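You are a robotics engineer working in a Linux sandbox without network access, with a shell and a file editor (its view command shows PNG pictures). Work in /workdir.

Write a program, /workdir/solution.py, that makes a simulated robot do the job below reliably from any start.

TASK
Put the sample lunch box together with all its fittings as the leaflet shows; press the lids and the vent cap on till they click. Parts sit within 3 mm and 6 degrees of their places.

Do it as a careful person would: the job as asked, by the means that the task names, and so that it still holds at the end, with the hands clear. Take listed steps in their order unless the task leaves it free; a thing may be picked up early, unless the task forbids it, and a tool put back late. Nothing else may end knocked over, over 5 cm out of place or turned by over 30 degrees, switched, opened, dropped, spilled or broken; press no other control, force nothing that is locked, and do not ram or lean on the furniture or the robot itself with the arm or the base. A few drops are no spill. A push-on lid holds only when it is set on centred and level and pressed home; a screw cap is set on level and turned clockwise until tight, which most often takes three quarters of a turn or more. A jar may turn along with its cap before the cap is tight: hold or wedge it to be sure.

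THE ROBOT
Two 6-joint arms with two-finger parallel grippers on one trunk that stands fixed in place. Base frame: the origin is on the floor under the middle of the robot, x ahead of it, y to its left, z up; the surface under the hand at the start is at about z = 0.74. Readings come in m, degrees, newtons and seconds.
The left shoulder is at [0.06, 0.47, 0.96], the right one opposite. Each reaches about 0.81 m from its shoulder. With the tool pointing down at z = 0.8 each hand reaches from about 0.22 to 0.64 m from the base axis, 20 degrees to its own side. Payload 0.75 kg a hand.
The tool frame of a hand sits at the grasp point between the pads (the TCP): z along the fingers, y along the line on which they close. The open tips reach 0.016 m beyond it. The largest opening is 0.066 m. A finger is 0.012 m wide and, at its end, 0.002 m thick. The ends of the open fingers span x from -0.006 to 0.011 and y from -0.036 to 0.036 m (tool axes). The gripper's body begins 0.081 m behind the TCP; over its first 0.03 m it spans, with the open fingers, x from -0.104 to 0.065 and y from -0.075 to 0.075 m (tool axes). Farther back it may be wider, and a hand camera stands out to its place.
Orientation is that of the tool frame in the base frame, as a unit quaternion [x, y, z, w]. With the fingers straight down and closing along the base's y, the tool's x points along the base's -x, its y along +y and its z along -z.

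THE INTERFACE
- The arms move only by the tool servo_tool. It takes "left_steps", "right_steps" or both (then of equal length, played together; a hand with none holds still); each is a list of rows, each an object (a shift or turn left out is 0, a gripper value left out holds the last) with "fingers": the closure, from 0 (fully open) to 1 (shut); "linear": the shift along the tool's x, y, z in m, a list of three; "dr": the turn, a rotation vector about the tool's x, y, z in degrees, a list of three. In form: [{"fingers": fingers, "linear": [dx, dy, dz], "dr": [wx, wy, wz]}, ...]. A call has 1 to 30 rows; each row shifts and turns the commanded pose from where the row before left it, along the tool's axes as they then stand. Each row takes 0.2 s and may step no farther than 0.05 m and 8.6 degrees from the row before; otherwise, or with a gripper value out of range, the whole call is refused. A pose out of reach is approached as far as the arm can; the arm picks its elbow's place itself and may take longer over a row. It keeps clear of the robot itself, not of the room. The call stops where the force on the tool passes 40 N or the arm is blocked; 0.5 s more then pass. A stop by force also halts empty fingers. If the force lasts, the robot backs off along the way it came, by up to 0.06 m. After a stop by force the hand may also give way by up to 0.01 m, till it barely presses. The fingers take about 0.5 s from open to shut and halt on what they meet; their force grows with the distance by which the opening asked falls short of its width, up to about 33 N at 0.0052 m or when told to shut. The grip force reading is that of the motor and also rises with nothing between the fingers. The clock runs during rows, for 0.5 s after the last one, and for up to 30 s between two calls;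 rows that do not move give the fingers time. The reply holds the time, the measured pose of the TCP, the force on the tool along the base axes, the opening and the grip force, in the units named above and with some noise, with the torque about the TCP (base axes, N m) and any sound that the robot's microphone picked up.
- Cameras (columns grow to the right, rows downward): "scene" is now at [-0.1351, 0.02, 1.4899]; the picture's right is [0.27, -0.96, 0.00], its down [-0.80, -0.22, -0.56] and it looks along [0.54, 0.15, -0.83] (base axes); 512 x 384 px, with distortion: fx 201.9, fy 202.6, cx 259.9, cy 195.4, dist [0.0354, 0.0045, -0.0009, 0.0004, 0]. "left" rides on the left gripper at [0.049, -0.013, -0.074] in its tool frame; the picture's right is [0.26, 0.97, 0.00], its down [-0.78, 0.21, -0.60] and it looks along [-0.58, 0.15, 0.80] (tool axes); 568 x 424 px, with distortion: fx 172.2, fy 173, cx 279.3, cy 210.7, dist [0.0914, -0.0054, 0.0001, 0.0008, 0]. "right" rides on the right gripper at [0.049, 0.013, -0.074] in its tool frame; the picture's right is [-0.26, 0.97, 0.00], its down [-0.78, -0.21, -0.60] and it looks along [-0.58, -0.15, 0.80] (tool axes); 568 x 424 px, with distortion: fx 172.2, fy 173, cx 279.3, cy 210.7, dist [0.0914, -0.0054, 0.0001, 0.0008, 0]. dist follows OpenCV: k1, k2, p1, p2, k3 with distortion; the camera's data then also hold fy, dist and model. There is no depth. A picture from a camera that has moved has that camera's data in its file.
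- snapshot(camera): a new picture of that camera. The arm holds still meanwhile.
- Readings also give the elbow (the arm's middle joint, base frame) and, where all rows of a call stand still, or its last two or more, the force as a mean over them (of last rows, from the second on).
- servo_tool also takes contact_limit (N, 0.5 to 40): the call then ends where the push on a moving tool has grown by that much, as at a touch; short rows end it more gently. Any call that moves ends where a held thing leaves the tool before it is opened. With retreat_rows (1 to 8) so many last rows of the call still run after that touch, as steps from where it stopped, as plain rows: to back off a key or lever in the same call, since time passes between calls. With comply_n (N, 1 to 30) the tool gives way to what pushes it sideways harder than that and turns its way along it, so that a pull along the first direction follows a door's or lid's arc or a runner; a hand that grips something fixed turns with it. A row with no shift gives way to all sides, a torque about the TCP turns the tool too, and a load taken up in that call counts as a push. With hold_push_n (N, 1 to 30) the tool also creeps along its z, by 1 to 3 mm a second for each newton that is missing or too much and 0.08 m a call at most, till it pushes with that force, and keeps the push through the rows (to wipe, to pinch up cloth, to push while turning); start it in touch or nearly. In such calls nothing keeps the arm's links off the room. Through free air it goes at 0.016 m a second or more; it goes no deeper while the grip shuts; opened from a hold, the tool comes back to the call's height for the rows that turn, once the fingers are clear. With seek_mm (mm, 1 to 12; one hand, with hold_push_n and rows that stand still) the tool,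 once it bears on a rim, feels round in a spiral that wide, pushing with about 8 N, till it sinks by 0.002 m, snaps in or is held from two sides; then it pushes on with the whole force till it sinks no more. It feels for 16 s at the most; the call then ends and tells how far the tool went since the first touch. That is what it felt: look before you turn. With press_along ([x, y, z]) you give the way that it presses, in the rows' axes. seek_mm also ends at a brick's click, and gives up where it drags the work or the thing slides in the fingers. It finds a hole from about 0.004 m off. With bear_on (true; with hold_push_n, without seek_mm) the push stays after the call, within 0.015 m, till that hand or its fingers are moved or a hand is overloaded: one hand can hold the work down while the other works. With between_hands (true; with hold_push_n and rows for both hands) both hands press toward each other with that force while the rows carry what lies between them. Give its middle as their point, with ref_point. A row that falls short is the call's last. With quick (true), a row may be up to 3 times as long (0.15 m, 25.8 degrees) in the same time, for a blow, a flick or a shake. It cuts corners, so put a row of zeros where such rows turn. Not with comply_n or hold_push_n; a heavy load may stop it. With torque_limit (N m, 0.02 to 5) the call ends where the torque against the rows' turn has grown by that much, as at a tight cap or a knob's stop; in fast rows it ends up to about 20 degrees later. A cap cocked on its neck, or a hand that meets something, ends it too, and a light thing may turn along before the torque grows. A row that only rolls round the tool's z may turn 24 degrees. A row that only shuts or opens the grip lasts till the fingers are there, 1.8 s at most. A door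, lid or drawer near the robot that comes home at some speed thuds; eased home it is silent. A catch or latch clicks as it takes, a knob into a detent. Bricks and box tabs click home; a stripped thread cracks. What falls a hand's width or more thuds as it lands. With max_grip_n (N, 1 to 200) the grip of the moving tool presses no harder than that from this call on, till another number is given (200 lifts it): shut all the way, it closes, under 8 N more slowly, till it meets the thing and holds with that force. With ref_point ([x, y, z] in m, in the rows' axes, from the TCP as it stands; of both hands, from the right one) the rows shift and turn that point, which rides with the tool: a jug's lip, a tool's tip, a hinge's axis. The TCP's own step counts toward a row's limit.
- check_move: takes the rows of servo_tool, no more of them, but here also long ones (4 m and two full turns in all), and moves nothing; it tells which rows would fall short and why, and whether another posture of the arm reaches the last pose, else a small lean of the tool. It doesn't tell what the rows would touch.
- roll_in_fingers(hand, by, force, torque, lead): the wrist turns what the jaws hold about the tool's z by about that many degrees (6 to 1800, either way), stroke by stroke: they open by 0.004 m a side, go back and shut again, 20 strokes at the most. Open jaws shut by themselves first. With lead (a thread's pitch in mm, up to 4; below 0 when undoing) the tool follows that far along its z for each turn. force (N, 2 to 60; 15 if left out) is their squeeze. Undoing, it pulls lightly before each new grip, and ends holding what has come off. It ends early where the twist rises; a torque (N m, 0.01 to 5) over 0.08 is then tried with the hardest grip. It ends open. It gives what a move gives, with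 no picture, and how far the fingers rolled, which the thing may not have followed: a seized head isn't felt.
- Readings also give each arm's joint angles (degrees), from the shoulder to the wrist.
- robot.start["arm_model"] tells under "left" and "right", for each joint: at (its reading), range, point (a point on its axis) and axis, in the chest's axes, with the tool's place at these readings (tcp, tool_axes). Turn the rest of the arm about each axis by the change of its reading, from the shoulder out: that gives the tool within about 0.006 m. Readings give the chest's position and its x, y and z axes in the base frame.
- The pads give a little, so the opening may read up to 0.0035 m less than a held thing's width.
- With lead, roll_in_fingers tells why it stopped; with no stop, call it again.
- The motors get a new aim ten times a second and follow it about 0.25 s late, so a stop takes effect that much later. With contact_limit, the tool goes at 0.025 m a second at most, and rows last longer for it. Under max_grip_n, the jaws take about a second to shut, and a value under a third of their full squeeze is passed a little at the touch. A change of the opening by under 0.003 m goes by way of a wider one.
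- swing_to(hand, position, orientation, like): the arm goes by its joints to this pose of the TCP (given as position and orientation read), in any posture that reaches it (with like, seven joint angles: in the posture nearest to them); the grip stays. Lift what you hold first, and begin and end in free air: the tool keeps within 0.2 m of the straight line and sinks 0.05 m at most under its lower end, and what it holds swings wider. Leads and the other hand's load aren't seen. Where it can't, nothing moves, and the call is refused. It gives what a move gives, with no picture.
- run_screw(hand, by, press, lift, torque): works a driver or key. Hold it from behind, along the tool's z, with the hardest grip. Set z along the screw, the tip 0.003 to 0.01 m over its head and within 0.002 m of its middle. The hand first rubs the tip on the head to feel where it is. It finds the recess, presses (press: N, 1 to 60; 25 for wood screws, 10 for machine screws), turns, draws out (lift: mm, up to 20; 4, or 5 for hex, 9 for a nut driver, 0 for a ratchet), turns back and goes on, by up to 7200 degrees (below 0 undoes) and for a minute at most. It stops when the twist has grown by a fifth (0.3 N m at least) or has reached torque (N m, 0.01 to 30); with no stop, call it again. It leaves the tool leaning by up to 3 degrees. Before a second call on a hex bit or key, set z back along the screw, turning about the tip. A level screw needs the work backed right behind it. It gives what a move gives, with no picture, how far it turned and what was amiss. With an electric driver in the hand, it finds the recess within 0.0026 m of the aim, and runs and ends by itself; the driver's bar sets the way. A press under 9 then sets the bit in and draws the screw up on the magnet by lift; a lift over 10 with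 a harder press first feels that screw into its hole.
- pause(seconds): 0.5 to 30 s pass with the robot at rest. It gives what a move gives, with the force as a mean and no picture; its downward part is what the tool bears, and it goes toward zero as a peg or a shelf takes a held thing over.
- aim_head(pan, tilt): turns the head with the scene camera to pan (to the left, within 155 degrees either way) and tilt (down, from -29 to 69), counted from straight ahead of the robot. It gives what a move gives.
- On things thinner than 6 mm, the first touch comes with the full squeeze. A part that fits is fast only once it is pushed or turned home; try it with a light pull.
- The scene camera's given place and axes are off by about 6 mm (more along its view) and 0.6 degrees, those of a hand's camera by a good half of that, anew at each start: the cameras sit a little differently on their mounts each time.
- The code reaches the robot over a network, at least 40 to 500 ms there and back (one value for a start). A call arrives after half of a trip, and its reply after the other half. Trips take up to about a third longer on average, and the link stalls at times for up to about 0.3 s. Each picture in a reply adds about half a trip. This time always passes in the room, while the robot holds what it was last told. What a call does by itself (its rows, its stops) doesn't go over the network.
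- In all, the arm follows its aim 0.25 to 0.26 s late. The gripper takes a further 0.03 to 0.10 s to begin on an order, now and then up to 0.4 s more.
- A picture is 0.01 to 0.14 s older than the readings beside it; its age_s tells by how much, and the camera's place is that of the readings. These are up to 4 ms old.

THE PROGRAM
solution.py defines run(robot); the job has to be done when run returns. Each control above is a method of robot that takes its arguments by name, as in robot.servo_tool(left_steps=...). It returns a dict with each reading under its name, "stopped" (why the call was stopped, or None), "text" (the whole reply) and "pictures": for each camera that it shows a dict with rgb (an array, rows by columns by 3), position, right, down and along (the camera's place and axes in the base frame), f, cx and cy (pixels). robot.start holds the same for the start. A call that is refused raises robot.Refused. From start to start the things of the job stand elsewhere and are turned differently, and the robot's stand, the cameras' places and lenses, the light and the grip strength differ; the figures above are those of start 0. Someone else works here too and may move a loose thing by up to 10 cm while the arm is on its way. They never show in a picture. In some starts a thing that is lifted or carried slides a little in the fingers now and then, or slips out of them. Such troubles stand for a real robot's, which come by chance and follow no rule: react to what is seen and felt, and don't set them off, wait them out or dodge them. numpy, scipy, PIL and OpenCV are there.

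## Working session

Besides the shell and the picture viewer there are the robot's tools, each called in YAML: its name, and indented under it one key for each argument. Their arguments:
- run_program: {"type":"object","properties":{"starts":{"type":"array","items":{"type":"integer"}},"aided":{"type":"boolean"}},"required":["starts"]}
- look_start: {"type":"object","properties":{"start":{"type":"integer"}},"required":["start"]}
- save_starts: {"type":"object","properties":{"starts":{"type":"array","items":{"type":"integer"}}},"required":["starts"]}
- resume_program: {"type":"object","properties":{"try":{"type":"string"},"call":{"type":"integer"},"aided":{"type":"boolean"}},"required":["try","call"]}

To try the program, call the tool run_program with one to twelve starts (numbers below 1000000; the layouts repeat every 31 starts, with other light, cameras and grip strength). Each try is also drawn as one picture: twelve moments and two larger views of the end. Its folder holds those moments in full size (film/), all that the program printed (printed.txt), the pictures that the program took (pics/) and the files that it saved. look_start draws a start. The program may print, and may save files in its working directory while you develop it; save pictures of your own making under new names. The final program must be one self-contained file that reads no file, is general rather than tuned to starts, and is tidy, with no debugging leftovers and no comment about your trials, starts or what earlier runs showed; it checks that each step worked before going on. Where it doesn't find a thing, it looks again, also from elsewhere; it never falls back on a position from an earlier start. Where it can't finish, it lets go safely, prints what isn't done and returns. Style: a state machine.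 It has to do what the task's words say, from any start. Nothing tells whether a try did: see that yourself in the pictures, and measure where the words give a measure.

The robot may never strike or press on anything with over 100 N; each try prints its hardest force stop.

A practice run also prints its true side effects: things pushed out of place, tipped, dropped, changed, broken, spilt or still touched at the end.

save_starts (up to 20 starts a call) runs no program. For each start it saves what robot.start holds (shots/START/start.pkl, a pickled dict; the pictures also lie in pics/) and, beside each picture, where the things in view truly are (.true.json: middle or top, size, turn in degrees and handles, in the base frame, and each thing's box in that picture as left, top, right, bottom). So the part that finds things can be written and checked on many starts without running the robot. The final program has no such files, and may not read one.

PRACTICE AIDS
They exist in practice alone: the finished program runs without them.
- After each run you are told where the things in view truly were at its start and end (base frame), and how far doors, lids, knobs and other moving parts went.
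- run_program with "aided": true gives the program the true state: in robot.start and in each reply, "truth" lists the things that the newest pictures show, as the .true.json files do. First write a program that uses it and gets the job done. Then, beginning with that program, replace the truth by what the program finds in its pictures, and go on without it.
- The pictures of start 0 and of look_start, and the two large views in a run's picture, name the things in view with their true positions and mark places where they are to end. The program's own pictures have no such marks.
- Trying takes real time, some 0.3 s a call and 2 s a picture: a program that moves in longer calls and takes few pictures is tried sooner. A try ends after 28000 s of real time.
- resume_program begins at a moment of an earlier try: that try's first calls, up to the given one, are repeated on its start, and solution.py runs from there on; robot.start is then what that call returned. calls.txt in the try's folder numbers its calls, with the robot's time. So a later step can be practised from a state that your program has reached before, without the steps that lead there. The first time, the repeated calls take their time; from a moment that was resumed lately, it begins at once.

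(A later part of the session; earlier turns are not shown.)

```bash
cd /workdir && ls && wc -l src/*.py exp/*.py && cat mk.sh lg.sh sub.py && cat src/a_geometry.py src/b_shapes.py
```

```text
ba.py
ba2.py
bundle.py
cols.py
core.py
det.py
exp
fitarm.py
fitbox.py
fitbox2.py
fitfing.py
fitfing2.py
fitshape.py
fric.py
geo.py
leaf.py
lg.sh
mk.sh
mont.py
off.py
pics
reg.py
runs
shots
show.py
solution.py
src
start0
sub.py
t.py
t2.py
t3.py
t4.py
tab.py
up.py
v
  106 src/a_geometry.py
  119 src/b_shapes.py
   37 src/base0.py
  205 src/c_parts.py
  222 src/d_vision.py
   69 src/e_kinematics.py
  148 src/f_arm.py
   54 src/g_room.py
   46 src/h_calibration.py
   37 src/i_planning.py
   41 src/j_bench.py
  112 src/k_finding.py
  124 src/m_hands.py
  104 exp/c_parts_param.py
   51 exp/common.py
   26 exp/t1.py
   19 exp/t2.py
   14 exp/t3.py
   46 exp/t4.py
   14 exp/t5.py
 1594 total
#!/bin/bash
cd /workdir; cat src/[a-y]_*.py "$@" > solution.py; python3 -c "import solution"
#!/bin/bash
grep -v "joints allow" runs/$1/out.txt | sed 's/  */ /g; s/\[ /[/g; s/ \]/]/g; s/array//g; s/np.float64//g'
def sub(p,a,b,n=1):
    p=p if '/' in p else __import__('glob').glob(f'/workdir/src/{p}_*.py')[0]
    s=open(p).read(); assert a in s,(p,a); open(p,'w').write(s.replace(a,b,n))
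def cut(p,a,b,new):
    p=p if '/' in p else __import__('glob').glob(f'/workdir/src/{p}_*.py')[0]
    s=open(p).read(); i=s.index(a); j=s.index(b,i+1) if b else len(s); open(p,'w').write(s[:i]+new+s[j:])
"""Puts the sample lunch box together as its leaflet shows.

Lengths are in mm and angles in degrees; a pose is a 4x4 matrix. The arms read their
poses only roughly, so each one is first calibrated with its own camera, and every grasp
and every placing is then guided by fitting the outlines of the parts to its pictures.
"""
import itertools
from collections import namedtuple

import cv2
import numpy as np
from scipy.ndimage import gaussian_filter1d
from scipy.optimize import least_squares
from scipy.spatial import ConvexHull, cKDTree
from scipy.spatial.transform import Rotation

# ---------------------------------------------------------------- geometry

TABLE = 740.0
X, Y, Z = np.eye(3)
norm = np.linalg.norm


def unit(vectors):
    vectors = np.asarray(vectors, float)
    return vectors / (norm(vectors, axis=-1, keepdims=True) + 1e-12)


def wrap(angle):
    return (angle + 180) % 360 - 180


def turn(vector):
    """The rotation matrix of a rotation vector."""
    return cv2.Rodrigues(np.radians(np.asarray(vector, float)))[0]


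def turn_vector(rotation):
    return Rotation.from_matrix(rotation).as_rotvec(degrees=True)


def pose_of(rotation, position):
    pose = np.eye(4)
    pose[:3, :3], pose[:3, 3] = rotation, position
    return pose


def shift(x=0.0, y=0.0, z=0.0):
    return pose_of(np.eye(3), (x, y, z))


def spin(axis, angle):
    return pose_of(turn(axis * angle), 0)


def inverse(pose):
    return pose_of(pose[:3, :3].T, -pose[:3, :3].T @ pose[:3, 3])


def carry(pose, points):
    return np.asarray(points, float) @ pose[:3, :3].T + pose[:3, 3]


def from_twist(twist):
    return pose_of(turn(twist[3:]), twist[:3])


def to_twist(pose):
    return np.r_[pose[:3, 3], turn_vector(pose[:3, :3])]


def apart(a, b):
    """The distance and the angle between two poses."""
    twist = to_twist(inverse(a) @ b)
    return norm(twist[:3]), norm(twist[3:])


def between(a, b, share):
    return a @ from_twist(share * to_twist(inverse(a) @ b))


def heading(vector):
    return np.degrees(np.arctan2(vector[1], vector[0]))


def angle_between(a, b):
    return np.degrees(np.arccos(np.clip((unit(a) * unit(b)).sum(-1), -1, 1)))


def on_table(x, y, yaw=0.0):
    return pose_of(turn(Z * yaw), (x, y, TABLE))


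def cross_matrix(v):
    return np.array([[0, -v[2], v[1]], [v[2], 0, -v[0]], [-v[1], v[0], 0]])


def adjoint(pose):
    """Maps a small twist in the frame `pose` to the same motion in its parent frame."""
    rotation = pose[:3, :3]
    lever = np.radians(cross_matrix(pose[:3, 3]) @ rotation)
    return np.block([[rotation, lever], [np.zeros((3, 3)), rotation]])


def spread(*sigmas):
    return np.diag(np.square(sigmas, dtype=float))


# ---------------------------------------------------------------- shapes

class Solid:
    """A convex piece of a thing."""

    def __init__(self, corners):
        self.corners = np.array(corners, float)
        self.hull = ConvexHull(self.corners)
        planes = np.unique(self.hull.equations.round(6), axis=0)
        self.normals, self.offsets = planes[:, :3], planes[:, 3]

    def gap(self, points):
        """How far points lie outside (below zero: inside)."""
        return (points @ self.normals.T + self.offsets).max(-1)

    def crossing(self, eye, points):
        """Where the rays from the eye enter and leave, with 1 at the points."""
        slope = (points - eye) @ self.normals.T
        slope[abs(slope) < 1e-9] = 1e-9
        at = -(self.normals @ eye + self.offsets + 0.1) / slope
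        return np.where(slope < 0, at, 0).max(1), np.where(slope > 0, at, np.inf).min(1)

    def edges(self, pitch):
        """Samples along the edges: point, tangent and the normals of both faces."""
        rows, planes = [], self.hull.equations[:, :3]
        for face, others in enumerate(self.hull.neighbors):
            for corner, other in enumerate(others):
                if other > face and planes[face] @ planes[other] < 0.9999:
                    a, b = self.corners[np.delete(self.hull.simplices[face], corner)]
                    rows.append(edge(a, b, planes[face], planes[other], pitch))
        return np.concatenate(rows)


def edge(a, b, first, second, pitch):
    a, b = np.array(a, float), np.array(b, float)
    count = max(1, round(norm(b - a) / pitch))
    return np.array([[a + (b - a) * (i + 0.5) / count, unit(b - a), first, second] for i in range(count)])


def ring(centre, radius, count, level=Z, side=1):
    """Samples of a level circular edge whose wall faces outward (side 1) or inward (-1)."""
    radials = [turn(Z * 360 * i / count) @ X for i in range(count)]
    return np.array([[centre + radius * out, np.cross(Z, out), level, side * out] for out in radials])


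def block(xs, ys, zs):
    return Solid(list(itertools.product(xs, ys, zs)))


def loft(*sections):
    """A solid along x through the given (x, half width, bottom, top) sections."""
    return Solid([(x, y, z) for x, half, *heights in sections for y in (-half, half) for z in heights])


def drum(*levels, sides=32, middle=0.0, stretch=1.0):
    """A solid of revolution through the given (radius, height) levels."""
    angles = np.arange(sides) * 2 * np.pi / sides
    return Solid([(middle + stretch * r * np.cos(a), r * np.sin(a), z) for r, z in levels for a in angles])


COLOUR_EDGE, BRIGHT_EDGE, DARK_EDGE, ANY_EDGE = range(4)
Outline = namedtuple("Outline", "points tangents inward kinds")


class Shape:
    """A thing's solids and the edges by which it is recognised."""

    def __init__(self, colour, solids, edges=None, marks=(), grazing=0.2):
        self.colour, self.solids, self.grazing = colour, solids, grazing
        self.edges = np.concatenate([*(edges or [self.open_edges()]), *marks])
        self.corners = np.concatenate([solid.corners for solid in solids])
        self.middle = (self.corners.min(0) + self.corners.max(0)) / 2
        self.radius = norm(self.corners - self.middle, axis=1).max()

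    def open_edges(self):
        """The edges of the solids, without those where one solid joins another."""
        edges = np.concatenate([solid.edges(2.0) for solid in self.solids])
        for one, other in ((2, 3), (3, 2)):
            a, b = edges[:, one], edges[:, other]
            along_face = unit(a * (a * b).sum(1, keepdims=True) - b)
            edges = edges[self.gap(edges[:, 0] + 0.3 * a + 0.1 * along_face) > 0]
        return edges

    def gap(self, points):
        return np.min([solid.gap(points) for solid in self.solids], axis=0)

    def cover(self, eye, points):
        """Which points this shape hides from the eye, and which it stands behind."""
        front, back = np.zeros((2, len(points)), bool)
        for solid in self.solids:
            enter, leave = solid.crossing(eye, points)
            front |= (enter < leave) & (enter < 1)
            back |= (enter < leave) & (enter >= 1)
        return front, back

    def outline(self, eye, up):
        """The edges that show from the eye, each with the kind of contrast to expect."""
        points, tangents, first, second = self.edges.transpose(1, 0, 2)
        sight = unit(eye - points)
        facing_first, facing_second = (first * sight).sum(1), (second * sight).sum(1)
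        border = (facing_first > 0) != (facing_second > 0)
        crease = (np.minimum(facing_first, facing_second) > self.grazing) & (abs((first - second) @ up) > 0.6)
        swap = np.where(border, facing_second > 0, second @ up > first @ up)[:, None]
        face, other = np.where(swap, second, first), np.where(swap, first, second)
        inward = np.where(border[:, None], -unit(face + other), unit(face * (face * other).sum(1, keepdims=True) - other))
        keep = np.flatnonzero(border | crease)
        hidden, backed = self.cover(eye, points[keep])
        lit, outer = (face @ up > 0.7)[keep], border[keep] & ~backed
        if self.colour == "black":
            kinds, usable = np.full(len(keep), DARK_EDGE), outer
        elif self.colour == "white":
            kinds, usable = np.where(lit, BRIGHT_EDGE, ANY_EDGE), lit | outer
        else:
            kinds, usable = np.where(outer, COLOUR_EDGE, BRIGHT_EDGE), lit | outer
        usable = usable & ~hidden
        keep = keep[usable]
        return Outline(points[keep], tangents[keep], inward[keep], kinds[usable])
```

```bash
cd /workdir && cat src/c_parts.py src/d_vision.py
```

```text
# ---------------------------------------------------------------- the hand

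WIDEST, TIP = 66.0, np.array([2.9, 0, 11.5])
# Sections of a finger in the tool frame: z, both ends in x, and both faces counted from the pad.
FINGER = [(16, -1.7, 7.6, 0.0, 2.35), (-21.2, -15.1, 15.4, 3.8, 18.1), (-36, -20.4, 22, 5.25, 24.5),
          (-57.5, -28.2, 22, 7.4, 27), (-81, -28, 18, 7.4, 27)]
# The spans in x, y and z of the gripper's rail, its camera, the housing opposite and the wrist.
BODY = [((-24, 23), (-80, 80), (-100, -73)), ((23, 68), (-27, 27), (-95, -70)),
        ((-112, -30), (-25, 25), (-138, -93)), ((-45, 45), (-45, 45), (-170, -130))]


def finger_sections(side, opening):
    return np.array([[(x, side * (opening / 2 + out), z) for x, out in
                      ((back, inner), (front, inner), (front, outer), (back, outer))]
                     for z, back, front, inner, outer in FINGER])


def fingers_shape(opening):
    solids, edges = [], []
    for side in (-1, 1):
        sections = finger_sections(side, opening)
        solids += [Solid(np.concatenate(sections[:2])), Solid(np.concatenate(sections[1:]))]
        edges += [edge(sections[0, 0], sections[3, 0], -side * Y, -X, 2.5)[1:-1],
                  edge(sections[0, 2], sections[1, 2], side * Y, X, 1.5)[1:-5],
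                  edge(sections[0, 0], sections[0, 1], -side * Y, Z, 1.5)[1:-1]]
    return Shape("black", solids, edges)


def hand_points(opening):
    """Points on the surface of the fingers and of the gripper's body."""
    points = []
    for side in (-1, 1):
        sections = finger_sections(side, opening)
        rims = np.concatenate([np.linspace(a, b, count, endpoint=False)
                               for a, b, count in zip(sections, sections[1:], (9, 3, 3, 2))])
        points.append(np.linspace(rims, np.roll(rims, -1, 1), 3, endpoint=False).reshape(-1, 3))
    for spans in BODY:
        grid = np.array(list(itertools.product(*(np.linspace(a, b, (b - a) // 12 + 2) for a, b in spans))))
        points.append(grid[np.isclose(grid[..., None], spans).sum((1, 2)) >= 2])
    return np.concatenate(points)


Grasp = namedtuple("Grasp", "pose width cost")


def pinches(point, across, inward, width, sweep=50, leans=(0,), cost=0):
    """Grasps that close along `across`, with the tips as deep as `point`, tilted in many ways."""
    grasps = []
    for side, tilt, lean in itertools.product((1, -1), range(-sweep, sweep + 1, 5), leans):
        upright = pose_of(np.c_[np.cross(side * across, inward), side * across, inward], point)
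        corner = 4.5 * np.cos(np.radians(tilt)) + 4.7 * abs(np.sin(np.radians(tilt)))
        pose = upright @ shift(z=-corner) @ spin(X, lean) @ spin(Y, tilt) @ shift(*-TIP)
        grasps.append(Grasp(pose, width, cost + (tilt / 15) ** 2 + 2 * abs(lean)))
    return grasps


# ---------------------------------------------------------------- the kit

SAME = np.eye(4)
TWOFOLD = [SAME, spin(Z, 180)]
ROUND = [spin(Z, angle) for angle in range(0, 360, 10)]


class Thing:
    """A thing on the table, on another thing or in a hand.

    `turns` leave it looking the same, `lies` are the ways it can rest on the table, and it
    belongs at `seat` on `base`, which it begins to touch `lead` above that place.
    """

    def __init__(self, name, shape, turns=(SAME,), lies=(SAME,), grasps=(), base=None, seat=None, lead=0.0, snaps=False,
                 bulk=None, stands=True):
        self.name, self.shape, self.turns, self.grasps = name, shape, np.array(turns), grasps
        self.lies = [SAME if lie is SAME else self.grounded(lie) for lie in lies]
        self.base, self.seat, self.lead, self.snaps = base, seat, lead, snaps
        self.bulk, self.stands = bulk or shape, stands
        self.unevenness = (0.6, 0.3, 0.3) if stands else (2.5, 3, 3)
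        self.carrier = self.local = None

    def grounded(self, attitude):
        middle = carry(attitude, self.shape.middle)
        return shift(-middle[0], -middle[1], -carry(attitude, self.shape.corners)[:, 2].min()) @ attitude

    @property
    def pose(self):
        return self.local if self.carrier is None else self.carrier.pose @ self.local

    @pose.setter
    def pose(self, pose):
        self.local = pose if self.carrier is None else inverse(self.carrier.pose) @ pose

    def ride(self, carrier, pose):
        self.carrier = carrier
        self.pose = pose

    @property
    def middle(self):
        return carry(self.pose, self.shape.middle)

    @property
    def goal(self):
        return self.base.pose @ self.seat

    def nearest_turn(self, pose):
        """Of the poses that look like the present one, the one nearest to the given pose."""
        poses = self.pose @ self.turns
        return poses[(poses[:, :3, :3] * pose[:3, :3]).sum((1, 2)).argmax()]


def box_shape():
    half_x, half_y, top, wall = 94.65, 62.65, 61.8, 2.4
    solids = [block((-half_x, half_x), (-half_y, half_y), (1.4, 3)), block((86, 92.5), (-6, 6), (3, 38))]
    edges = []
    for side in (-1, 1):
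        solids += [block((-half_x, half_x), (side * half_y, side * (half_y - wall)), (1.4, top)),
                   block((side * half_x, side * (half_x - wall)), (-half_y, half_y), (1.4, top))]
        solids += [block((end * 87, end * 92.5), (side * 28.7, side * 31.7), (3, 51)) for end in (-1, 1)]
        for out, half, along in ((side * Y, half_y, X * (half_x - 7)), (side * X, half_x, Y * (half_y - 7))):
            for middle, first, second in ((out * half + Z * top, Z, out), (out * (half - wall) + Z * top, Z, -out),
                                          (out * half + Z * 1.4, -Z, out)):
                edges.append(edge(middle - along, middle + along, first, second, 2.0))
        seat = np.array([51, side * 29, 9])
        edges += [ring(seat, 18.5, 36, side=-1), ring(seat, 21.4, 36)]
    return Shape("green", solids, edges)


def divider_holder():
    return Thing("divider holder", Shape("wood", [block((-70, 70), (-42.5, 42.5), (0, 17))]), TWOFOLD)


def numeral_rack():
    foot = block((-100, 100), (-57.5, 57.5), (0, 17))
    rows = [block((x - 9, x + 9), (-51, 51), (17, 80)) for x in (-80, 0, 80)]
    return Thing("numeral rack", Shape("wood", [foot]), TWOFOLD, bulk=Shape("wood", [foot] + rows))


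def grooved_divider(box):
    shape = Shape("white", [block((-59.4, 59.4), (-2, 2), (0, 35))]
                  + [block((side * 2.6, side * 4.8), (2, 7), (12, 34)) for side in (-1, 1)], grazing=0)
    grasps = []
    for x in (-40, -28, -17, 17, 28, 40):
        grasps += pinches((x, 0, 24), Y, -Z, 4, cost=abs(x) / 8)
        grasps += pinches((x, -1.7, 17.5), Z, -Y, 35) + pinches((x, 4.5, 17.5), Z, Y, 35)
    return Thing("grooved divider", shape, lies=(SAME, spin(X, 90), spin(X, -90)), grasps=grasps,
                 base=box, seat=shift(8, 0, 4) @ spin(Z, 90), lead=58, stands=False)


def short_divider(box):
    grasps = [grasp for x in (-30, -15, 0, 15, 30) for grasp in pinches((x, 0, 24), Y, -Z, 4, cost=abs(x) / 8)]
    grasps += [grasp for x in (-30, 30) for grasp in pinches((x, -1.7, 17.5), Z, -Y, 35)]
    return Thing("short divider", Shape("yellow", [block((-48.6, 48.6), (-2, 2), (0, 34.8))], grazing=0), TWOFOLD,
                 (SAME, spin(X, 90)), grasps, box, shift(-42.6, 0, 4), lead=58, stands=False)


def pot(box, colour, y):
    shape = Shape(colour, [drum((17.9, 1.5), (17.9, 28))], marks=[ring(28 * Z, 16.3, 32, side=-1)])
    return Thing(colour + " pot", shape, ROUND, grasps=pinches((0, 0, 18), Y, -Z, 36), base=box,
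                 seat=shift(51, y, 4), lead=5)


def pot_lid(base):
    shape = Shape(base.shape.colour, [drum((20.4, 0.3), (20.4, 10.6), (19.3, 11.6))])
    return Thing(base.name + " lid", shape, ROUND, grasps=pinches((0, 0, 3), Y, -Z, 41), base=base,
                 seat=shift(z=20), lead=8, snaps=True)


def cutlery_rest(box):
    solids = [block((-90.6, 90.6), (-28, 28), (1, 3)), block((-73, 73), (-1.2, 1.2), (3, 9))]
    for side in (-1, 1):
        solids += [block((side * 73, side * 90.6), (-28, 28), (3, 9)), block((-73, 73), (side * 25.9, side * 28), (3, 9))]
    grasps = [grasp for x in range(-75, 76, 25) for grasp in pinches((x, 0, 1.5), Y, -Z, 56, cost=abs(x) / 8)]
    return Thing("cutlery rest", Shape("white", solids), TWOFOLD, grasps=grasps, base=box, seat=shift(z=39), lead=23)


def cutlery(name, colour, head, rest, y):
    handle = Solid([(x, side * half, z) for x in (-68.5, 10.4) for side in (-1, 1)
                    for half, z in ((4.9, 0.3), (5.95, 1.3), (5.95, 12), (4.85, 13))])
    grasps = [grasp for x in (-50, -35, -20, -5) for grasp in pinches((x, 0, 4.6), Y, -Z, 12, leans=(-10, 0, 10), cost=abs(x + 17) / 6)]
    return Thing(name, Shape(colour, [handle] + head), grasps=grasps, base=rest, seat=shift(0, y, 4), lead=5)


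def box_lid(box):
    shape = Shape("green", [block((-98.6, 98.6), (-66.7, 66.7), (0.6, 8.8)), drum((20.5, 8.8), (20.5, 26)),
                            drum((4, 26), (4, 35.1), sides=12)])
    grasps = [grasp for angle in range(0, 180, 15) for grasp in pinches((0, 0, 13), turn(Z * angle) @ Y, -Z, 41, 60)]
    return Thing("box lid", shape, TWOFOLD, grasps=grasps, base=box, seat=shift(z=55), lead=7, snaps=True)


def vent_cap(lid):
    shape = Shape("red", [drum((9.85, 0.3), (9.85, 15), (8.75, 16))])
    return Thing("vent cap", shape, ROUND, grasps=pinches((0, 0, 5), Y, -Z, 20), base=lid, seat=shift(z=26), lead=9,
                 snaps=True)


def fittings(box):
    """The parts that go into and onto the box, in the leaflet's order."""
    pots = [pot(box, "orange", -29), pot(box, "purple", 29)]
    rest, lid = cutlery_rest(box), box_lid(box)
    spoon = cutlery("spoon", "blue", [loft((10.4, 5.1, 1, 11.3), (38, 4, 1, 5.5)), drum(
        (5.7, 1), (11.35, 6), (11.35, 7), sides=20, middle=51.2, stretch=1.65)], rest, -13.6)
    fork = cutlery("fork", "pink", [loft((10.4, 5.2, 1, 11.9), (33.2, 4.2, 1, 5.2)), loft(
        (33.2, 4.2, 1, 5.2), (42.6, 10.2, 1, 5.2), (70.1, 10.2, 1, 5.2))], rest, 13.6)
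    return [grooved_divider(box), short_divider(box), *pots, *map(pot_lid, pots), rest, spoon, fork, lid, vent_cap(lid)]


# ---------------------------------------------------------------- pictures

# Colours as shares of the table top's red, green and blue, which takes out a camera's cast.
COLOURS = {name: np.array(value, np.float32) for name, value in {
    "table": (1.0, 1.0, 1.0), "white": (1.28, 1.34, 1.44), "wood": (0.88, 0.73, 0.60),
    "green": (0.75, 0.97, 0.94), "orange": (1.25, 0.68, 0.29), "purple": (0.70, 0.54, 1.02),
    "yellow": (0.68, 0.56, 0.19), "pink": (1.22, 0.75, 0.96), "blue": (0.54, 0.88, 1.35),
    "red": (1.04, 0.26, 0.25), "black": (0.25, 0.26, 0.28)}.items()}

RAIL_ROWS = 32
Fit = namedtuple("Fit", "pose support count covariance")


def sample(image, pixels, method=cv2.INTER_LINEAR):
    """The image's values at an array of (column, row) places."""
    grid = np.asarray(pixels, np.float32)
    flat = grid.reshape(-1, grid.shape[-2], 2)
    values = cv2.remap(image, flat[..., 0], flat[..., 1], method, borderMode=cv2.BORDER_REPLICATE)
    return values.reshape(grid.shape[:-1] + image.shape[2:])


def off_colour(rgb, colour):
    """What is left of pixels when every shade of one colour is taken out."""
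    colour = unit(colour).astype(np.float32)
    return norm(rgb - (rgb @ colour)[..., None] * colour, axis=-1)


def camera_pose(picture):
    left, _, right = np.linalg.svd(np.array([picture["right"], picture["down"], picture["along"]], float).T)
    return pose_of(left @ right, 1000 * np.array(picture["position"]))


class View:
    """One picture with its lens, its camera's pose and what stands in its way."""

    def __init__(self, picture, pose, tint, blinds=()):
        self.picture, self.pose, self.tint = picture, pose, tint
        self.focal = np.array([picture["f"], picture.get("fy", picture["f"])])
        self.centre = np.array([picture["cx"], picture["cy"]]) - 0.5
        self.distortion = np.array(picture.get("dist", np.zeros(5)), float)
        self.rgb = (np.asarray(picture["rgb"]) / tint).astype(np.float32)
        self.size = np.array(self.rgb.shape[1::-1])
        self.masked = np.zeros(self.rgb.shape[:2], np.uint8)
        self.masked[-RAIL_ROWS:] = 1
        for shape, place in blinds:
            self.masked |= self.silhouette(shape, place, 3)

    def likeness(self, name):
        """How much each pixel looks like a colour, from 0 to 1."""
        rgb = cv2.GaussianBlur(self.rgb, (0, 0), 0.7) + 0.02
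        hue, wanted = unit(rgb) - unit(np.ones(3)), unit(COLOURS[name]) - unit(np.ones(3))
        depth = hue @ wanted / (wanted @ wanted)
        stray = norm(hue - depth[..., None] * wanted, axis=-1) / (0.3 * norm(wanted) * depth.clip(0.7) + 0.012)
        likeness = np.clip((depth - 0.3) / 0.4, 0, 1) * np.exp(-stray ** 2)
        if name in ("white", "wood"):
            likeness *= np.clip((1.9 - depth) / 0.5, 0, 1)
        if name == "white":
            likeness *= np.clip((rgb[..., 2] - 0.7) / 0.4, 0, 1)
        return likeness.astype(np.float32)

    def project(self, points):
        """The pixels of points given in the camera's frame."""
        flat = np.clip(points[..., :2] / np.maximum(points[..., 2:], 1e-3), -2.2, 2.2)
        x, y = flat[..., 0], flat[..., 1]
        k1, k2, p1, p2, _ = self.distortion
        r2 = x * x + y * y
        gain = 1 + r2 * (k1 + k2 * r2) + 2 * (p1 * y + p2 * x)
        return np.stack([x * gain + p2 * r2, y * gain + p1 * r2], -1) * self.focal + self.centre

    def pixels(self, points):
        return self.project(carry(inverse(self.pose), points))

    def rays(self, pixels):
        lens = np.array([[self.focal[0], 0, self.centre[0]], [0, self.focal[1], self.centre[1]], [0, 0, 1]])
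        pixels = np.asarray(pixels, float).reshape(-1, 1, 2)
        flat = cv2.undistortPointsIter(pixels, lens, self.distortion, None, None, (3, 30, 1e-6))[:, 0]
        return np.c_[flat, np.ones(len(flat))] @ self.pose[:3, :3].T

    def on_level(self, pixels, height):
        rays, eye = self.rays(pixels), self.pose[:3, 3]
        return eye + rays * ((height - eye[2]) / np.minimum(rays[:, 2], -1e-3))[:, None]

    def shows(self, pixels):
        inside = ((pixels > 3) & (pixels < self.size - 4)).all(-1)
        whole = np.clip(pixels, 0, self.size - 1).round().astype(int)
        return inside & (self.masked[whole[..., 1], whole[..., 0]] == 0)

    def silhouette(self, shape, pose, grow=0):
        mask = np.zeros_like(self.masked)
        for solid in shape.solids:
            points = carry(inverse(self.pose) @ pose, solid.corners)
            flat = (points[:, :2] / np.maximum(points[:, 2:], 3)).astype(np.float32)
            rim = cv2.convexHull(flat)[:, 0]
            rim = np.concatenate(np.linspace(rim, np.roll(rim, -1, 0), 8, endpoint=False, axis=1))
            cv2.fillPoly(mask, [self.project(np.c_[rim, np.ones(len(rim))]).round().astype(np.int32)], 1)
        return cv2.dilate(mask, np.ones((2 * grow + 1,) * 2, np.uint8)) if grow else mask


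class Matcher:
    """Fits a shape's pose to the edges in one view."""

    def __init__(self, view, shape, others=()):
        self.view, self.shape = view, shape
        self.others = others
        self.colour = COLOURS[shape.colour]

    def visible(self, pose):
        """The outline's points that show, with their pixels, outward normals and kinds."""
        view, eye = self.view, self.view.pose[:3, 3]
        outline = self.shape.outline(carry(inverse(pose), eye), pose[2, :3])
        points = carry(pose, outline.points)
        pixels = view.pixels(points)
        along = view.pixels(points + 0.1 * outline.tangents @ pose[:3, :3].T) - pixels
        inward = view.pixels(points + 0.1 * outline.inward @ pose[:3, :3].T) - pixels
        normals = unit(along[:, ::-1] * (1, -1))
        normals *= -np.sign((normals * inward).sum(1, keepdims=True))
        keep = view.shows(pixels)
        for shape, place in self.others:
            back = inverse(place)
            for reach in (-1.5, 1.5):
                beside = points[keep] + reach * outline.inward[keep] @ pose[:3, :3].T
                keep[keep] = ~shape.cover(carry(back, eye), carry(back, beside))[0]
        keep = np.flatnonzero(keep)
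        cells = np.c_[pixels[keep] // 2.5, normals[keep].round()]
        keep = keep[np.unique(cells, axis=0, return_index=True)[1]]
        return outline.points[keep], pixels[keep], normals[keep], outline.kinds[keep]

    def edge_offsets(self, pixels, normals, kinds, reach):
        """How far along each normal the picture's edge lies, and how clear it is (0 to 1)."""
        steps = np.arange(-reach - 2, reach + 2.1, 0.5)
        sideways = normals[:, ::-1] * (1, -1)
        line = pixels[:, None] + steps[:, None] * normals[:, None]
        profile = np.mean([sample(self.view.rgb, line + k * sideways[:, None], cv2.INTER_CUBIC)
                           for k in (-1.5, -0.5, 0.5, 1.5)], axis=0)
        slope = 2 * gaussian_filter1d(profile, 1.3, axis=1, order=1)
        foreign = 2 * gaussian_filter1d(off_colour(profile, self.colour), 1.5, axis=1, order=1)
        vivid = off_colour(np.ones(3, np.float32), self.colour)
        response = np.choose(kinds[:, None], [foreign / (0.02 + 0.1 * vivid), -slope.mean(2) / 0.07,
                                              slope.mean(2) / 0.1, norm(slope, axis=2) / 0.12])
        peaks = np.zeros_like(response)
        middle = response[:, 1:-1]
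        peaks[:, 1:-1] = np.where((middle >= response[:, :-2]) & (middle > response[:, 2:]), middle.clip(0), 0)
        peaks *= abs(steps) <= reach
        best = (peaks * np.exp(-(steps / reach) ** 2)).argmax(1).clip(1, len(steps) - 2)
        rows = np.arange(len(pixels))
        before, at, after = (response[rows, best + k] for k in (-1, 0, 1))
        offsets = steps[best] + 0.5 * np.clip(0.5 * (before - after) / (before - 2 * at + after - 1e-9), -1, 1)
        return offsets, np.clip(1.5 * peaks[rows, best] - 0.3, 0, 1)

    def jacobian(self, pose, points, normals):
        seen = inverse(self.view.pose) @ pose
        base = self.view.project(carry(seen, points))
        moved = [self.view.project(carry(seen @ from_twist(0.01 * step), points)) for step in np.eye(6)]
        return np.stack([((pixels - base) * normals).sum(1) / 0.01 for pixels in moved], 1)

    def search(self, guess, covariance, tries=4):
        """Likely poses within the covariance, by a random search from coarse to fine."""
        points, pixels, normals, kinds = self.visible(guess)
        if len(points) < 8:
            return []
        jacobian = self.jacobian(guess, points, normals)
        doubt = np.sqrt(np.median(((jacobian @ covariance) * jacobian).sum(1)))
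        random = np.random.default_rng(0)
        chosen = random.permutation(len(points))[:140]
        low = np.maximum(pixels.min(0) - 4 * doubt - 10, 0).astype(int)
        high = np.minimum(pixels.max(0) + 4 * doubt + 10, self.view.size).astype(int)
        points, normals, kinds = points[chosen], normals[chosen], kinds[chosen]
        window = np.s_[low[1]:high[1], low[0]:high[0]]
        rgb = cv2.GaussianBlur(self.view.rgb[window], (0, 0), 0.7)
        vivid = off_colour(unit(np.ones(3)), self.colour)
        foreign = np.minimum(off_colour(rgb, self.colour) / (norm(rgb, axis=2) + 0.05) / max(vivid, 0.1), 1)
        layers = np.dstack([foreign, 2.5 * np.log(rgb.mean(2) + 0.2)]).astype(np.float32)
        clear = 1.0 - self.view.masked[window].astype(np.float32)
        seen, root = inverse(self.view.pose) @ guess, np.linalg.cholesky(covariance)
        draws = random.normal(size=(1200, 6)) * 1.2
        for blur in np.geomspace(np.clip(0.6 * doubt, 1.2, 7), 0.9, 5):
            weight = cv2.GaussianBlur(clear, (0, 0), blur)[..., None] + 1e-3
            soft = cv2.GaussianBlur(layers * clear[..., None], (0, 0), blur) / weight
            slopes = np.stack([cv2.Sobel(soft, -1, 1, 0), cv2.Sobel(soft, -1, 0, 1)], -1) * (np.hypot(blur, 1) / 8)
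            slopes *= clear[..., None, None] / (norm(slopes, axis=-1, keepdims=True) + 0.12)
            slopes[[0, -1]] = slopes[:, [0, -1]] = 0
            twists = draws @ root.T
            turned = points @ Rotation.from_rotvec(twists[:, 3:], degrees=True).as_matrix().transpose(0, 2, 1)
            spots = self.view.project(carry(seen, turned + twists[:, None, :3])).round().astype(int)
            spots = np.clip(spots - low, 0, high - low - 1)
            rise = (slopes[spots[..., 1], spots[..., 0], np.minimum(kinds, 1)] * normals).sum(-1)
            rise = np.where(kinds == ANY_EDGE, abs(rise), np.where(kinds == BRIGHT_EDGE, -rise, rise))
            best = draws[np.argsort(0.003 * (draws ** 2).sum(1) - rise.clip(-0.1).mean(1))[:30]]
            draws = np.r_[best, best[random.integers(0, 30, 450)]
                          + random.multivariate_normal(np.zeros(6), 0.4 * np.cov(best.T), 450)]
        return [guess @ from_twist(root @ draw) for draw in best[:5 * tries:5]]

    def refine(self, pose, guess, covariance, reaches=(3.5, 2.5, 1.5)):
        """The pose near `pose` that best suits both the edges and the guess."""
        stiffness = np.linalg.inv(covariance)
        for reach in reaches:
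            points, pixels, normals, kinds = self.visible(pose)
            if len(points) < 8:
                return Fit(guess, 0.0, 0, covariance)
            offsets, clearness = self.edge_offsets(pixels, normals, kinds, reach)
            jacobian, strayed = self.jacobian(pose, points, normals), to_twist(inverse(guess) @ pose)
            trust = clearness * np.where(kinds == BRIGHT_EDGE, 0.6, 1) / (0.3 + 0.003 * len(points))
            step = np.zeros(6)
            for scale in np.geomspace(reach, max(0.2 * reach, 0.45), 6):
                weights = trust / (1 + ((offsets - jacobian @ step) / scale) ** 2) ** 2
                information = jacobian.T @ (jacobian * weights[:, None]) + stiffness
                step = np.linalg.solve(information, jacobian.T @ (weights * offsets) - stiffness @ strayed)
            pose = pose @ from_twist(step)
        agreement = np.minimum(2 * clearness, 1) * np.exp(-0.5 * ((offsets - jacobian @ step) / 0.7) ** 2)
        return Fit(pose, agreement.mean(), len(points), np.linalg.inv(information))

    def fit(self, guess, covariance):
        stiffness = np.linalg.inv(covariance)

        def merit(fit):
            strayed = to_twist(inverse(guess) @ fit.pose)
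            return fit.support - 0.004 * strayed @ stiffness @ strayed

        starts = [guess] + self.search(guess, covariance, 2)
        return max((self.refine(start, guess, covariance) for start in starts), key=merit)
```

```bash
cd /workdir && cat src/e_kinematics.py src/f_arm.py src/g_room.py
```

```text
# ---------------------------------------------------------------- kinematics

class Linkage:
    """An arm's six joints: swivel, shoulder, elbow, forearm roll, wrist pitch and tool roll."""

    LOW = np.array([-150, -80, 31, -150, 14, -166])
    HIGH = np.array([150, 69, 155, 150, 118, 166])

    def __init__(self, model, chest):
        points = 1000 * np.array(model["point"])
        side = model["axis"][0][2]
        self.signs = np.array([side, 1, 1, side, 1, side])
        angles = self.signed(model["at"])
        self.shoulder = 1000 * np.array(chest) + points[1]
        self.upper = (turn(Z * angles[0]) @ turn(Y * angles[1])).T @ (points[3] - points[1]) * (1, 0, 1)
        self.fore = norm(points[5] - points[3])
        self.hand = norm(1000 * np.array(model["tcp"]) - points[5])

    def signed(self, readings):
        return np.delete(readings, 2) * self.signs

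    def frames(self, angles):
        """The tool's pose, and each joint's axis and a point on it."""
        rotation, rotations = np.eye(3), []
        for axis, angle in zip((Z, Y, Y, Z, Y, Z), angles):
            rotation = rotation @ turn(axis * angle)
            rotations.append(rotation)
        elbow = self.shoulder + rotations[1] @ self.upper
        wrist = elbow + rotations[2][:, 2] * self.fore
        axes = np.array([r[:, i] for r, i in zip(rotations, (2, 1, 1, 2, 1, 2))])
        points = np.array([self.shoulder, self.shoulder, elbow, wrist, wrist, wrist])
        return pose_of(rotation, wrist + rotation[:, 2] * self.hand), axes, points

    def tool(self, angles):
        return self.frames(angles)[0]

    def jacobian(self, angles):
        """The tool's shift and turn, along the base axes, for a degree of each joint."""
        tool, axes, points = self.frames(angles)
        return np.c_[np.radians(np.cross(axes, tool[:3, 3] - points)), axes].T

    def angles(self, tools):
        """The joint angles for one or many tool poses; out of reach, the elbow comes out straight."""
        x, y, z = np.moveaxis(tools[..., :3, 3] - tools[..., :3, 2] * self.hand - self.shoulder, -1, 0)
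        upper, crook = norm(self.upper), np.arctan2(self.upper[0], self.upper[2])
        stretch = (x * x + y * y + z * z - upper ** 2 - self.fore ** 2) / (2 * upper * self.fore)
        bend = np.arccos(np.clip(stretch, -1, 1))
        swivel = np.arctan2(y, x)
        slope = np.arctan2(np.hypot(x, y), z) - np.arctan2(self.fore * np.sin(bend), upper + self.fore * np.cos(bend))
        across = np.stack([-np.sin(swivel), np.cos(swivel), 0 * swivel], -1)
        along = np.cross(across, Z) * np.sin(slope + bend)[..., None] + Z * np.cos(slope + bend)[..., None]
        rest = np.stack([np.cross(across, along), across, along], -2) @ tools[..., :3, :3]
        return np.degrees(np.stack([swivel, slope - crook, bend + crook, np.arctan2(rest[..., 1, 2], rest[..., 0, 2]),
                                    np.arccos(np.clip(rest[..., 2, 2], -1, 1)),
                                    np.arctan2(rest[..., 2, 1], -rest[..., 2, 0])], -1))

    def margin(self, angles):
        """How far the nearest joint limit is."""
        return np.minimum(angles - self.LOW, self.HIGH - angles).min(-1)

    def lags(self, angles):
        """Where friction and weight leave each joint, from its command, as it falls and as it rises."""
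        tool, axes, points = self.frames(angles)
        outward = np.cross(axes[1], Z)
        shoulder, elbow = ((tool[:3, 3] + points[3]) / 2 - points[1:3]) @ outward / 1000
        return np.array([[0.31, 3.87 * shoulder, 3.5 * elbow, 0.22, 0.3, 0.3],
                         [-0.31, 0.88 * shoulder, 2.9 * elbow - 0.85, -0.22, -0.1, -0.3]])


# ---------------------------------------------------------------- the arms

class Trouble(Exception):
    """A step has not worked."""


class Lost(Trouble):
    """A thing is not where it was thought to be."""

    def __init__(self, thing):
        super().__init__(f"the {thing.name} is not where it was")
        self.thing = thing


class Halted(Trouble):
    """The robot has ended a move early."""


class Arm:
    """Moves one arm by true poses, making up for its joints' offsets and friction."""

    STIFFNESS = np.radians([90, 265, 227, 100, 100, 50])
    LEAST_STEPS = np.array([0.04, 0.06, 0.05, 0.12, 0.08, 0.25])

    def __init__(self, robot, side):
        self.robot, self.side = robot, side
        self.linkage = Linkage(robot.start["arm_model"][side], robot.start["chest position"])
        self.outward = np.sign(self.linkage.shoulder[1])
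        self.offsets, self.flange = np.zeros(6), SAME
        self.learned = np.zeros((2, 6))
        self.command = self.load = None
        self.tint = np.full(3, 150.0)
        self.anchored, self.clicks = False, 0
        self.read(robot.start)
        self.given_mount = inverse(self.pose) @ camera_pose(robot.start["pictures"][side])
        self.mount = self.given_mount

    def read(self, reply):
        side = self.side
        rough = self.linkage.signed(np.array(reply[side + "_joint angles"]))
        tool = self.linkage.tool(rough)
        rotation = Rotation.from_quat(reply[side + "_orientation"]).as_matrix()
        miss = np.r_[1000 * np.array(reply[side + "_position"]) - tool[:3, 3], turn_vector(rotation @ tool[:3, :3].T)]
        jacobian = self.linkage.jacobian(rough)
        self.angles = rough + np.linalg.solve(jacobian.T @ jacobian + 4 * np.eye(6), jacobian.T @ miss)
        self.opening = 1000 * reply[side + "_grip_width"]
        self.clicks += any(word in reply["text"] for word in ("snap", "click"))

    @property
    def pose(self):
        return self.pose_at(self.angles)

    def pose_at(self, angles):
        return self.linkage.tool(angles + self.offsets) @ self.flange

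    def angles_for(self, poses):
        return self.linkage.angles(poses @ inverse(self.flange)) - self.offsets

    def look(self):
        picture = self.robot.snapshot(camera=self.side)["pictures"][self.side]
        self.angles = self.linkage.angles(camera_pose(picture) @ inverse(self.given_mount))
        return self.view_of(picture, self.opening)

    def view_of(self, picture, opening):
        tool = self.pose_at(self.linkage.angles(camera_pose(picture) @ inverse(self.given_mount)))
        return View(picture, tool @ self.mount, self.tint, [(fingers_shape(opening), tool)])

    def resting_command(self, angles):
        return self.linkage.tool(angles - self.linkage.lags(angles).mean(0))

    def swing(self, angles):
        """A move by the joints, after which the command is known exactly."""
        command = self.resting_command(angles)
        self.read(self.robot.swing_to(hand=self.side, position=(command[:3, 3] / 1000).tolist(),
                                      orientation=Rotation.from_matrix(command[:3, :3]).as_quat().tolist()))
        self.command, self.anchored = command, True

    def send(self, commands, opening=None):
        """Plays commanded poses as rows, in the whole steps of 0.1 mm and 0.01 degrees that the robot takes."""
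        rows = []
        for goal in commands:
            for left in range(int(max(np.array(apart(self.command, goal)) / (48, 8.4))) + 1, 0, -1):
                twist = to_twist(inverse(self.command) @ goal) / left
                twist = np.r_[twist[:3].round(1), twist[3:].round(2)]
                rows.append({"linear": (twist[:3] / 1000).tolist(), "dr": twist[3:].tolist()})
                self.command = self.command @ from_twist(twist)
        if opening is not None:
            rows[0]["fingers"] = float(np.clip(1 - opening / WIDEST, 0, 1))
        for first in range(0, len(rows), 30):
            reply = self.robot.servo_tool(**{self.side + "_steps": rows[first:first + 30]})
            self.read(reply)
            if reply["stopped"] or "short by" in reply["text"]:
                self.command, self.anchored = self.resting_command(self.angles), False
                raise Halted(f"the {self.side} arm was halted")

    def grip(self, opening):
        self.send([self.command], opening)

    def relax(self):
        """Puts the command in the middle of the joints' friction, where they don't creep."""
        self.send([self.resting_command(self.angles)])

    def follow(self, path, opening=None):
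        """Goes through joint angles, one row each, and learns from where the joints come to rest."""
        commands, before = [], self.angles
        for angles in path:
            lags = self.linkage.lags(angles) + self.learned
            rising = np.clip(0.5 + (angles - before) * len(path) / self.LEAST_STEPS, 0, 1)
            commands.append(angles - lags[0] * (1 - rising) - lags[1] * rising)
            before = angles
        self.send(map(self.linkage.tool, commands + commands[-1:]), opening)
        miss = np.clip(self.angles - before, -0.25, 0.25)
        self.learned = np.clip(self.learned + 0.2 * miss * np.array([rising == 0, rising == 1]), -0.6, 0.6)
        self.last = (path, rising, commands[-1])

    def line(self, goal, pace=20.0, **options):
        """Goes straight to a pose, by `pace` mm a row."""
        start = self.pose
        distance, angle = apart(start, goal)
        shares = eased(int(max(distance, 5 * angle) / pace) + 2)
        self.follow([self.angles_for(between(start, goal, share)) for share in shares], **options)

    def miss(self, goal, way=Z):
        """How far the fingertips are from a pose, across a direction and along it."""
        miss = carry(self.pose, TIP) - carry(goal, TIP)
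        return norm(np.cross(miss, way)), miss @ way

    def settle(self, goal, way=Z, within=0.6):
        """Corrects the pose till it lies on the line through the goal."""
        for _ in range(4):
            aside, along = self.miss(goal, way)
            if aside < within and abs(along) < 3 and apart(self.pose, goal)[1] < 1:
                break
            self.line(goal)

    def push(self, force):
        """Bears down on what the hand touches, for a moment."""
        levers = np.degrees(self.linkage.jacobian(self.angles)[2]) / 1000
        start, bend = self.angles - self.linkage.lags(self.angles).mean(0), -force * levers / self.STIFFNESS
        self.send(self.linkage.tool(start + share * bend) for share in (0.3, 0.55, 0.75, 0.9, 1, 1, 1))
        self.send([self.resting_command(self.angles)])


def eased(count):
    shares = np.linspace(0, 1, count + 1)[1:]
    return (shares + np.sin(shares * np.pi / 2) ** 2) / 2


# ---------------------------------------------------------------- free room

class Room:
    """How high things stand on the table, with several margins around them."""

    CORNER, SIZE = np.array([100, -520]), np.array([720, 1100])
    MARGINS = (1, 2, 4, 7)

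    def __init__(self, placed):
        heights = np.zeros(self.SIZE, np.uint8)
        solids = [carry(pose, solid.corners) for shape, pose in placed for solid in shape.solids]
        for corners in sorted(solids, key=lambda corners: corners[:, 2].max()):
            rim = cv2.convexHull((8 * (corners[:, :2] - self.CORNER)[:, ::-1]).astype(np.int32))
            cv2.fillConvexPoly(heights, rim, int(np.clip(corners[:, 2].max() - TABLE + 0.5, 0, 255)), shift=3)
        self.maps = np.stack([cv2.dilate(heights, cv2.getStructuringElement(cv2.MORPH_ELLIPSE, (2 * margin + 1,) * 2))
                              for margin in self.MARGINS], -1)

    def heights(self, points):
        cells = np.clip(points[..., :2] - self.CORNER + 0.5, 0, self.SIZE - 1).astype(int)
        return self.maps[cells[..., 0], cells[..., 1]]

    def clearance(self, poses, points):
        """For each pose, the widest margin that its points keep sideways, or 0."""
        poses = np.asarray(poses, np.float32)
        points = points.astype(np.float32) @ poses[:, :3, :3].transpose(0, 2, 1) + poses[:, None, :3, 3]
        levels = points[..., 2:] - TABLE
        free = ((self.heights(points) <= np.maximum(levels, 0)) & (levels > -3)).all(1)
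        return np.r_[0, self.MARGINS][free.sum(1)]


DOWN = spin(Y, 180)
BEARINGS = np.array([spin(Z, toward) @ spin(Y, -tilt) @ spin(Z, roll) @ DOWN for tilt in range(0, 61, 12)
                     for toward in range(-120, 121, 20 if tilt else 360) for roll in range(0, 360, 20)])


def viewpoint(arm, room, target, distance, wish):
    """Joint angles from which an arm's camera sees a point well; wish(angles, sights) adds to their cost."""
    sights = unit([(0, -0.25, 1), (0, -0.42, 1), (0.5, -0.5, 1), (-0.5, -0.5, 1), (0, 0.1, 1)]) @ arm.mount[:3, :3].T
    spots = arm.mount[:3, 3] + np.concatenate([sights * distance * stretch for stretch in (1, 1.3, 1.8)])
    costs = np.repeat(np.add.outer((0, 30, 70), (2, 0, 15, 15, 20)).ravel(), len(BEARINGS)).astype(float)
    poses = np.concatenate([shift(*target) @ BEARINGS @ shift(*-spot) for spot in spots])
    angles, sights = arm.angles_for(poses), unit(target - (poses @ arm.mount)[:, :3, 3])
    costs += wish(angles, sights)
    order = np.flatnonzero(arm.linkage.margin(angles) > 4)
    order = order[np.argsort(costs[order])]
    hand = hand_points(WIDEST)
    for first in range(0, len(order), 100):
        some = order[first:first + 100]
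        clear = room.clearance(shift(z=-25) @ poses[some], hand) == Room.MARGINS[-1]
        if clear.any():
            return angles[some[clear][0]], costs[some[clear][0]]
    return None, np.inf
```

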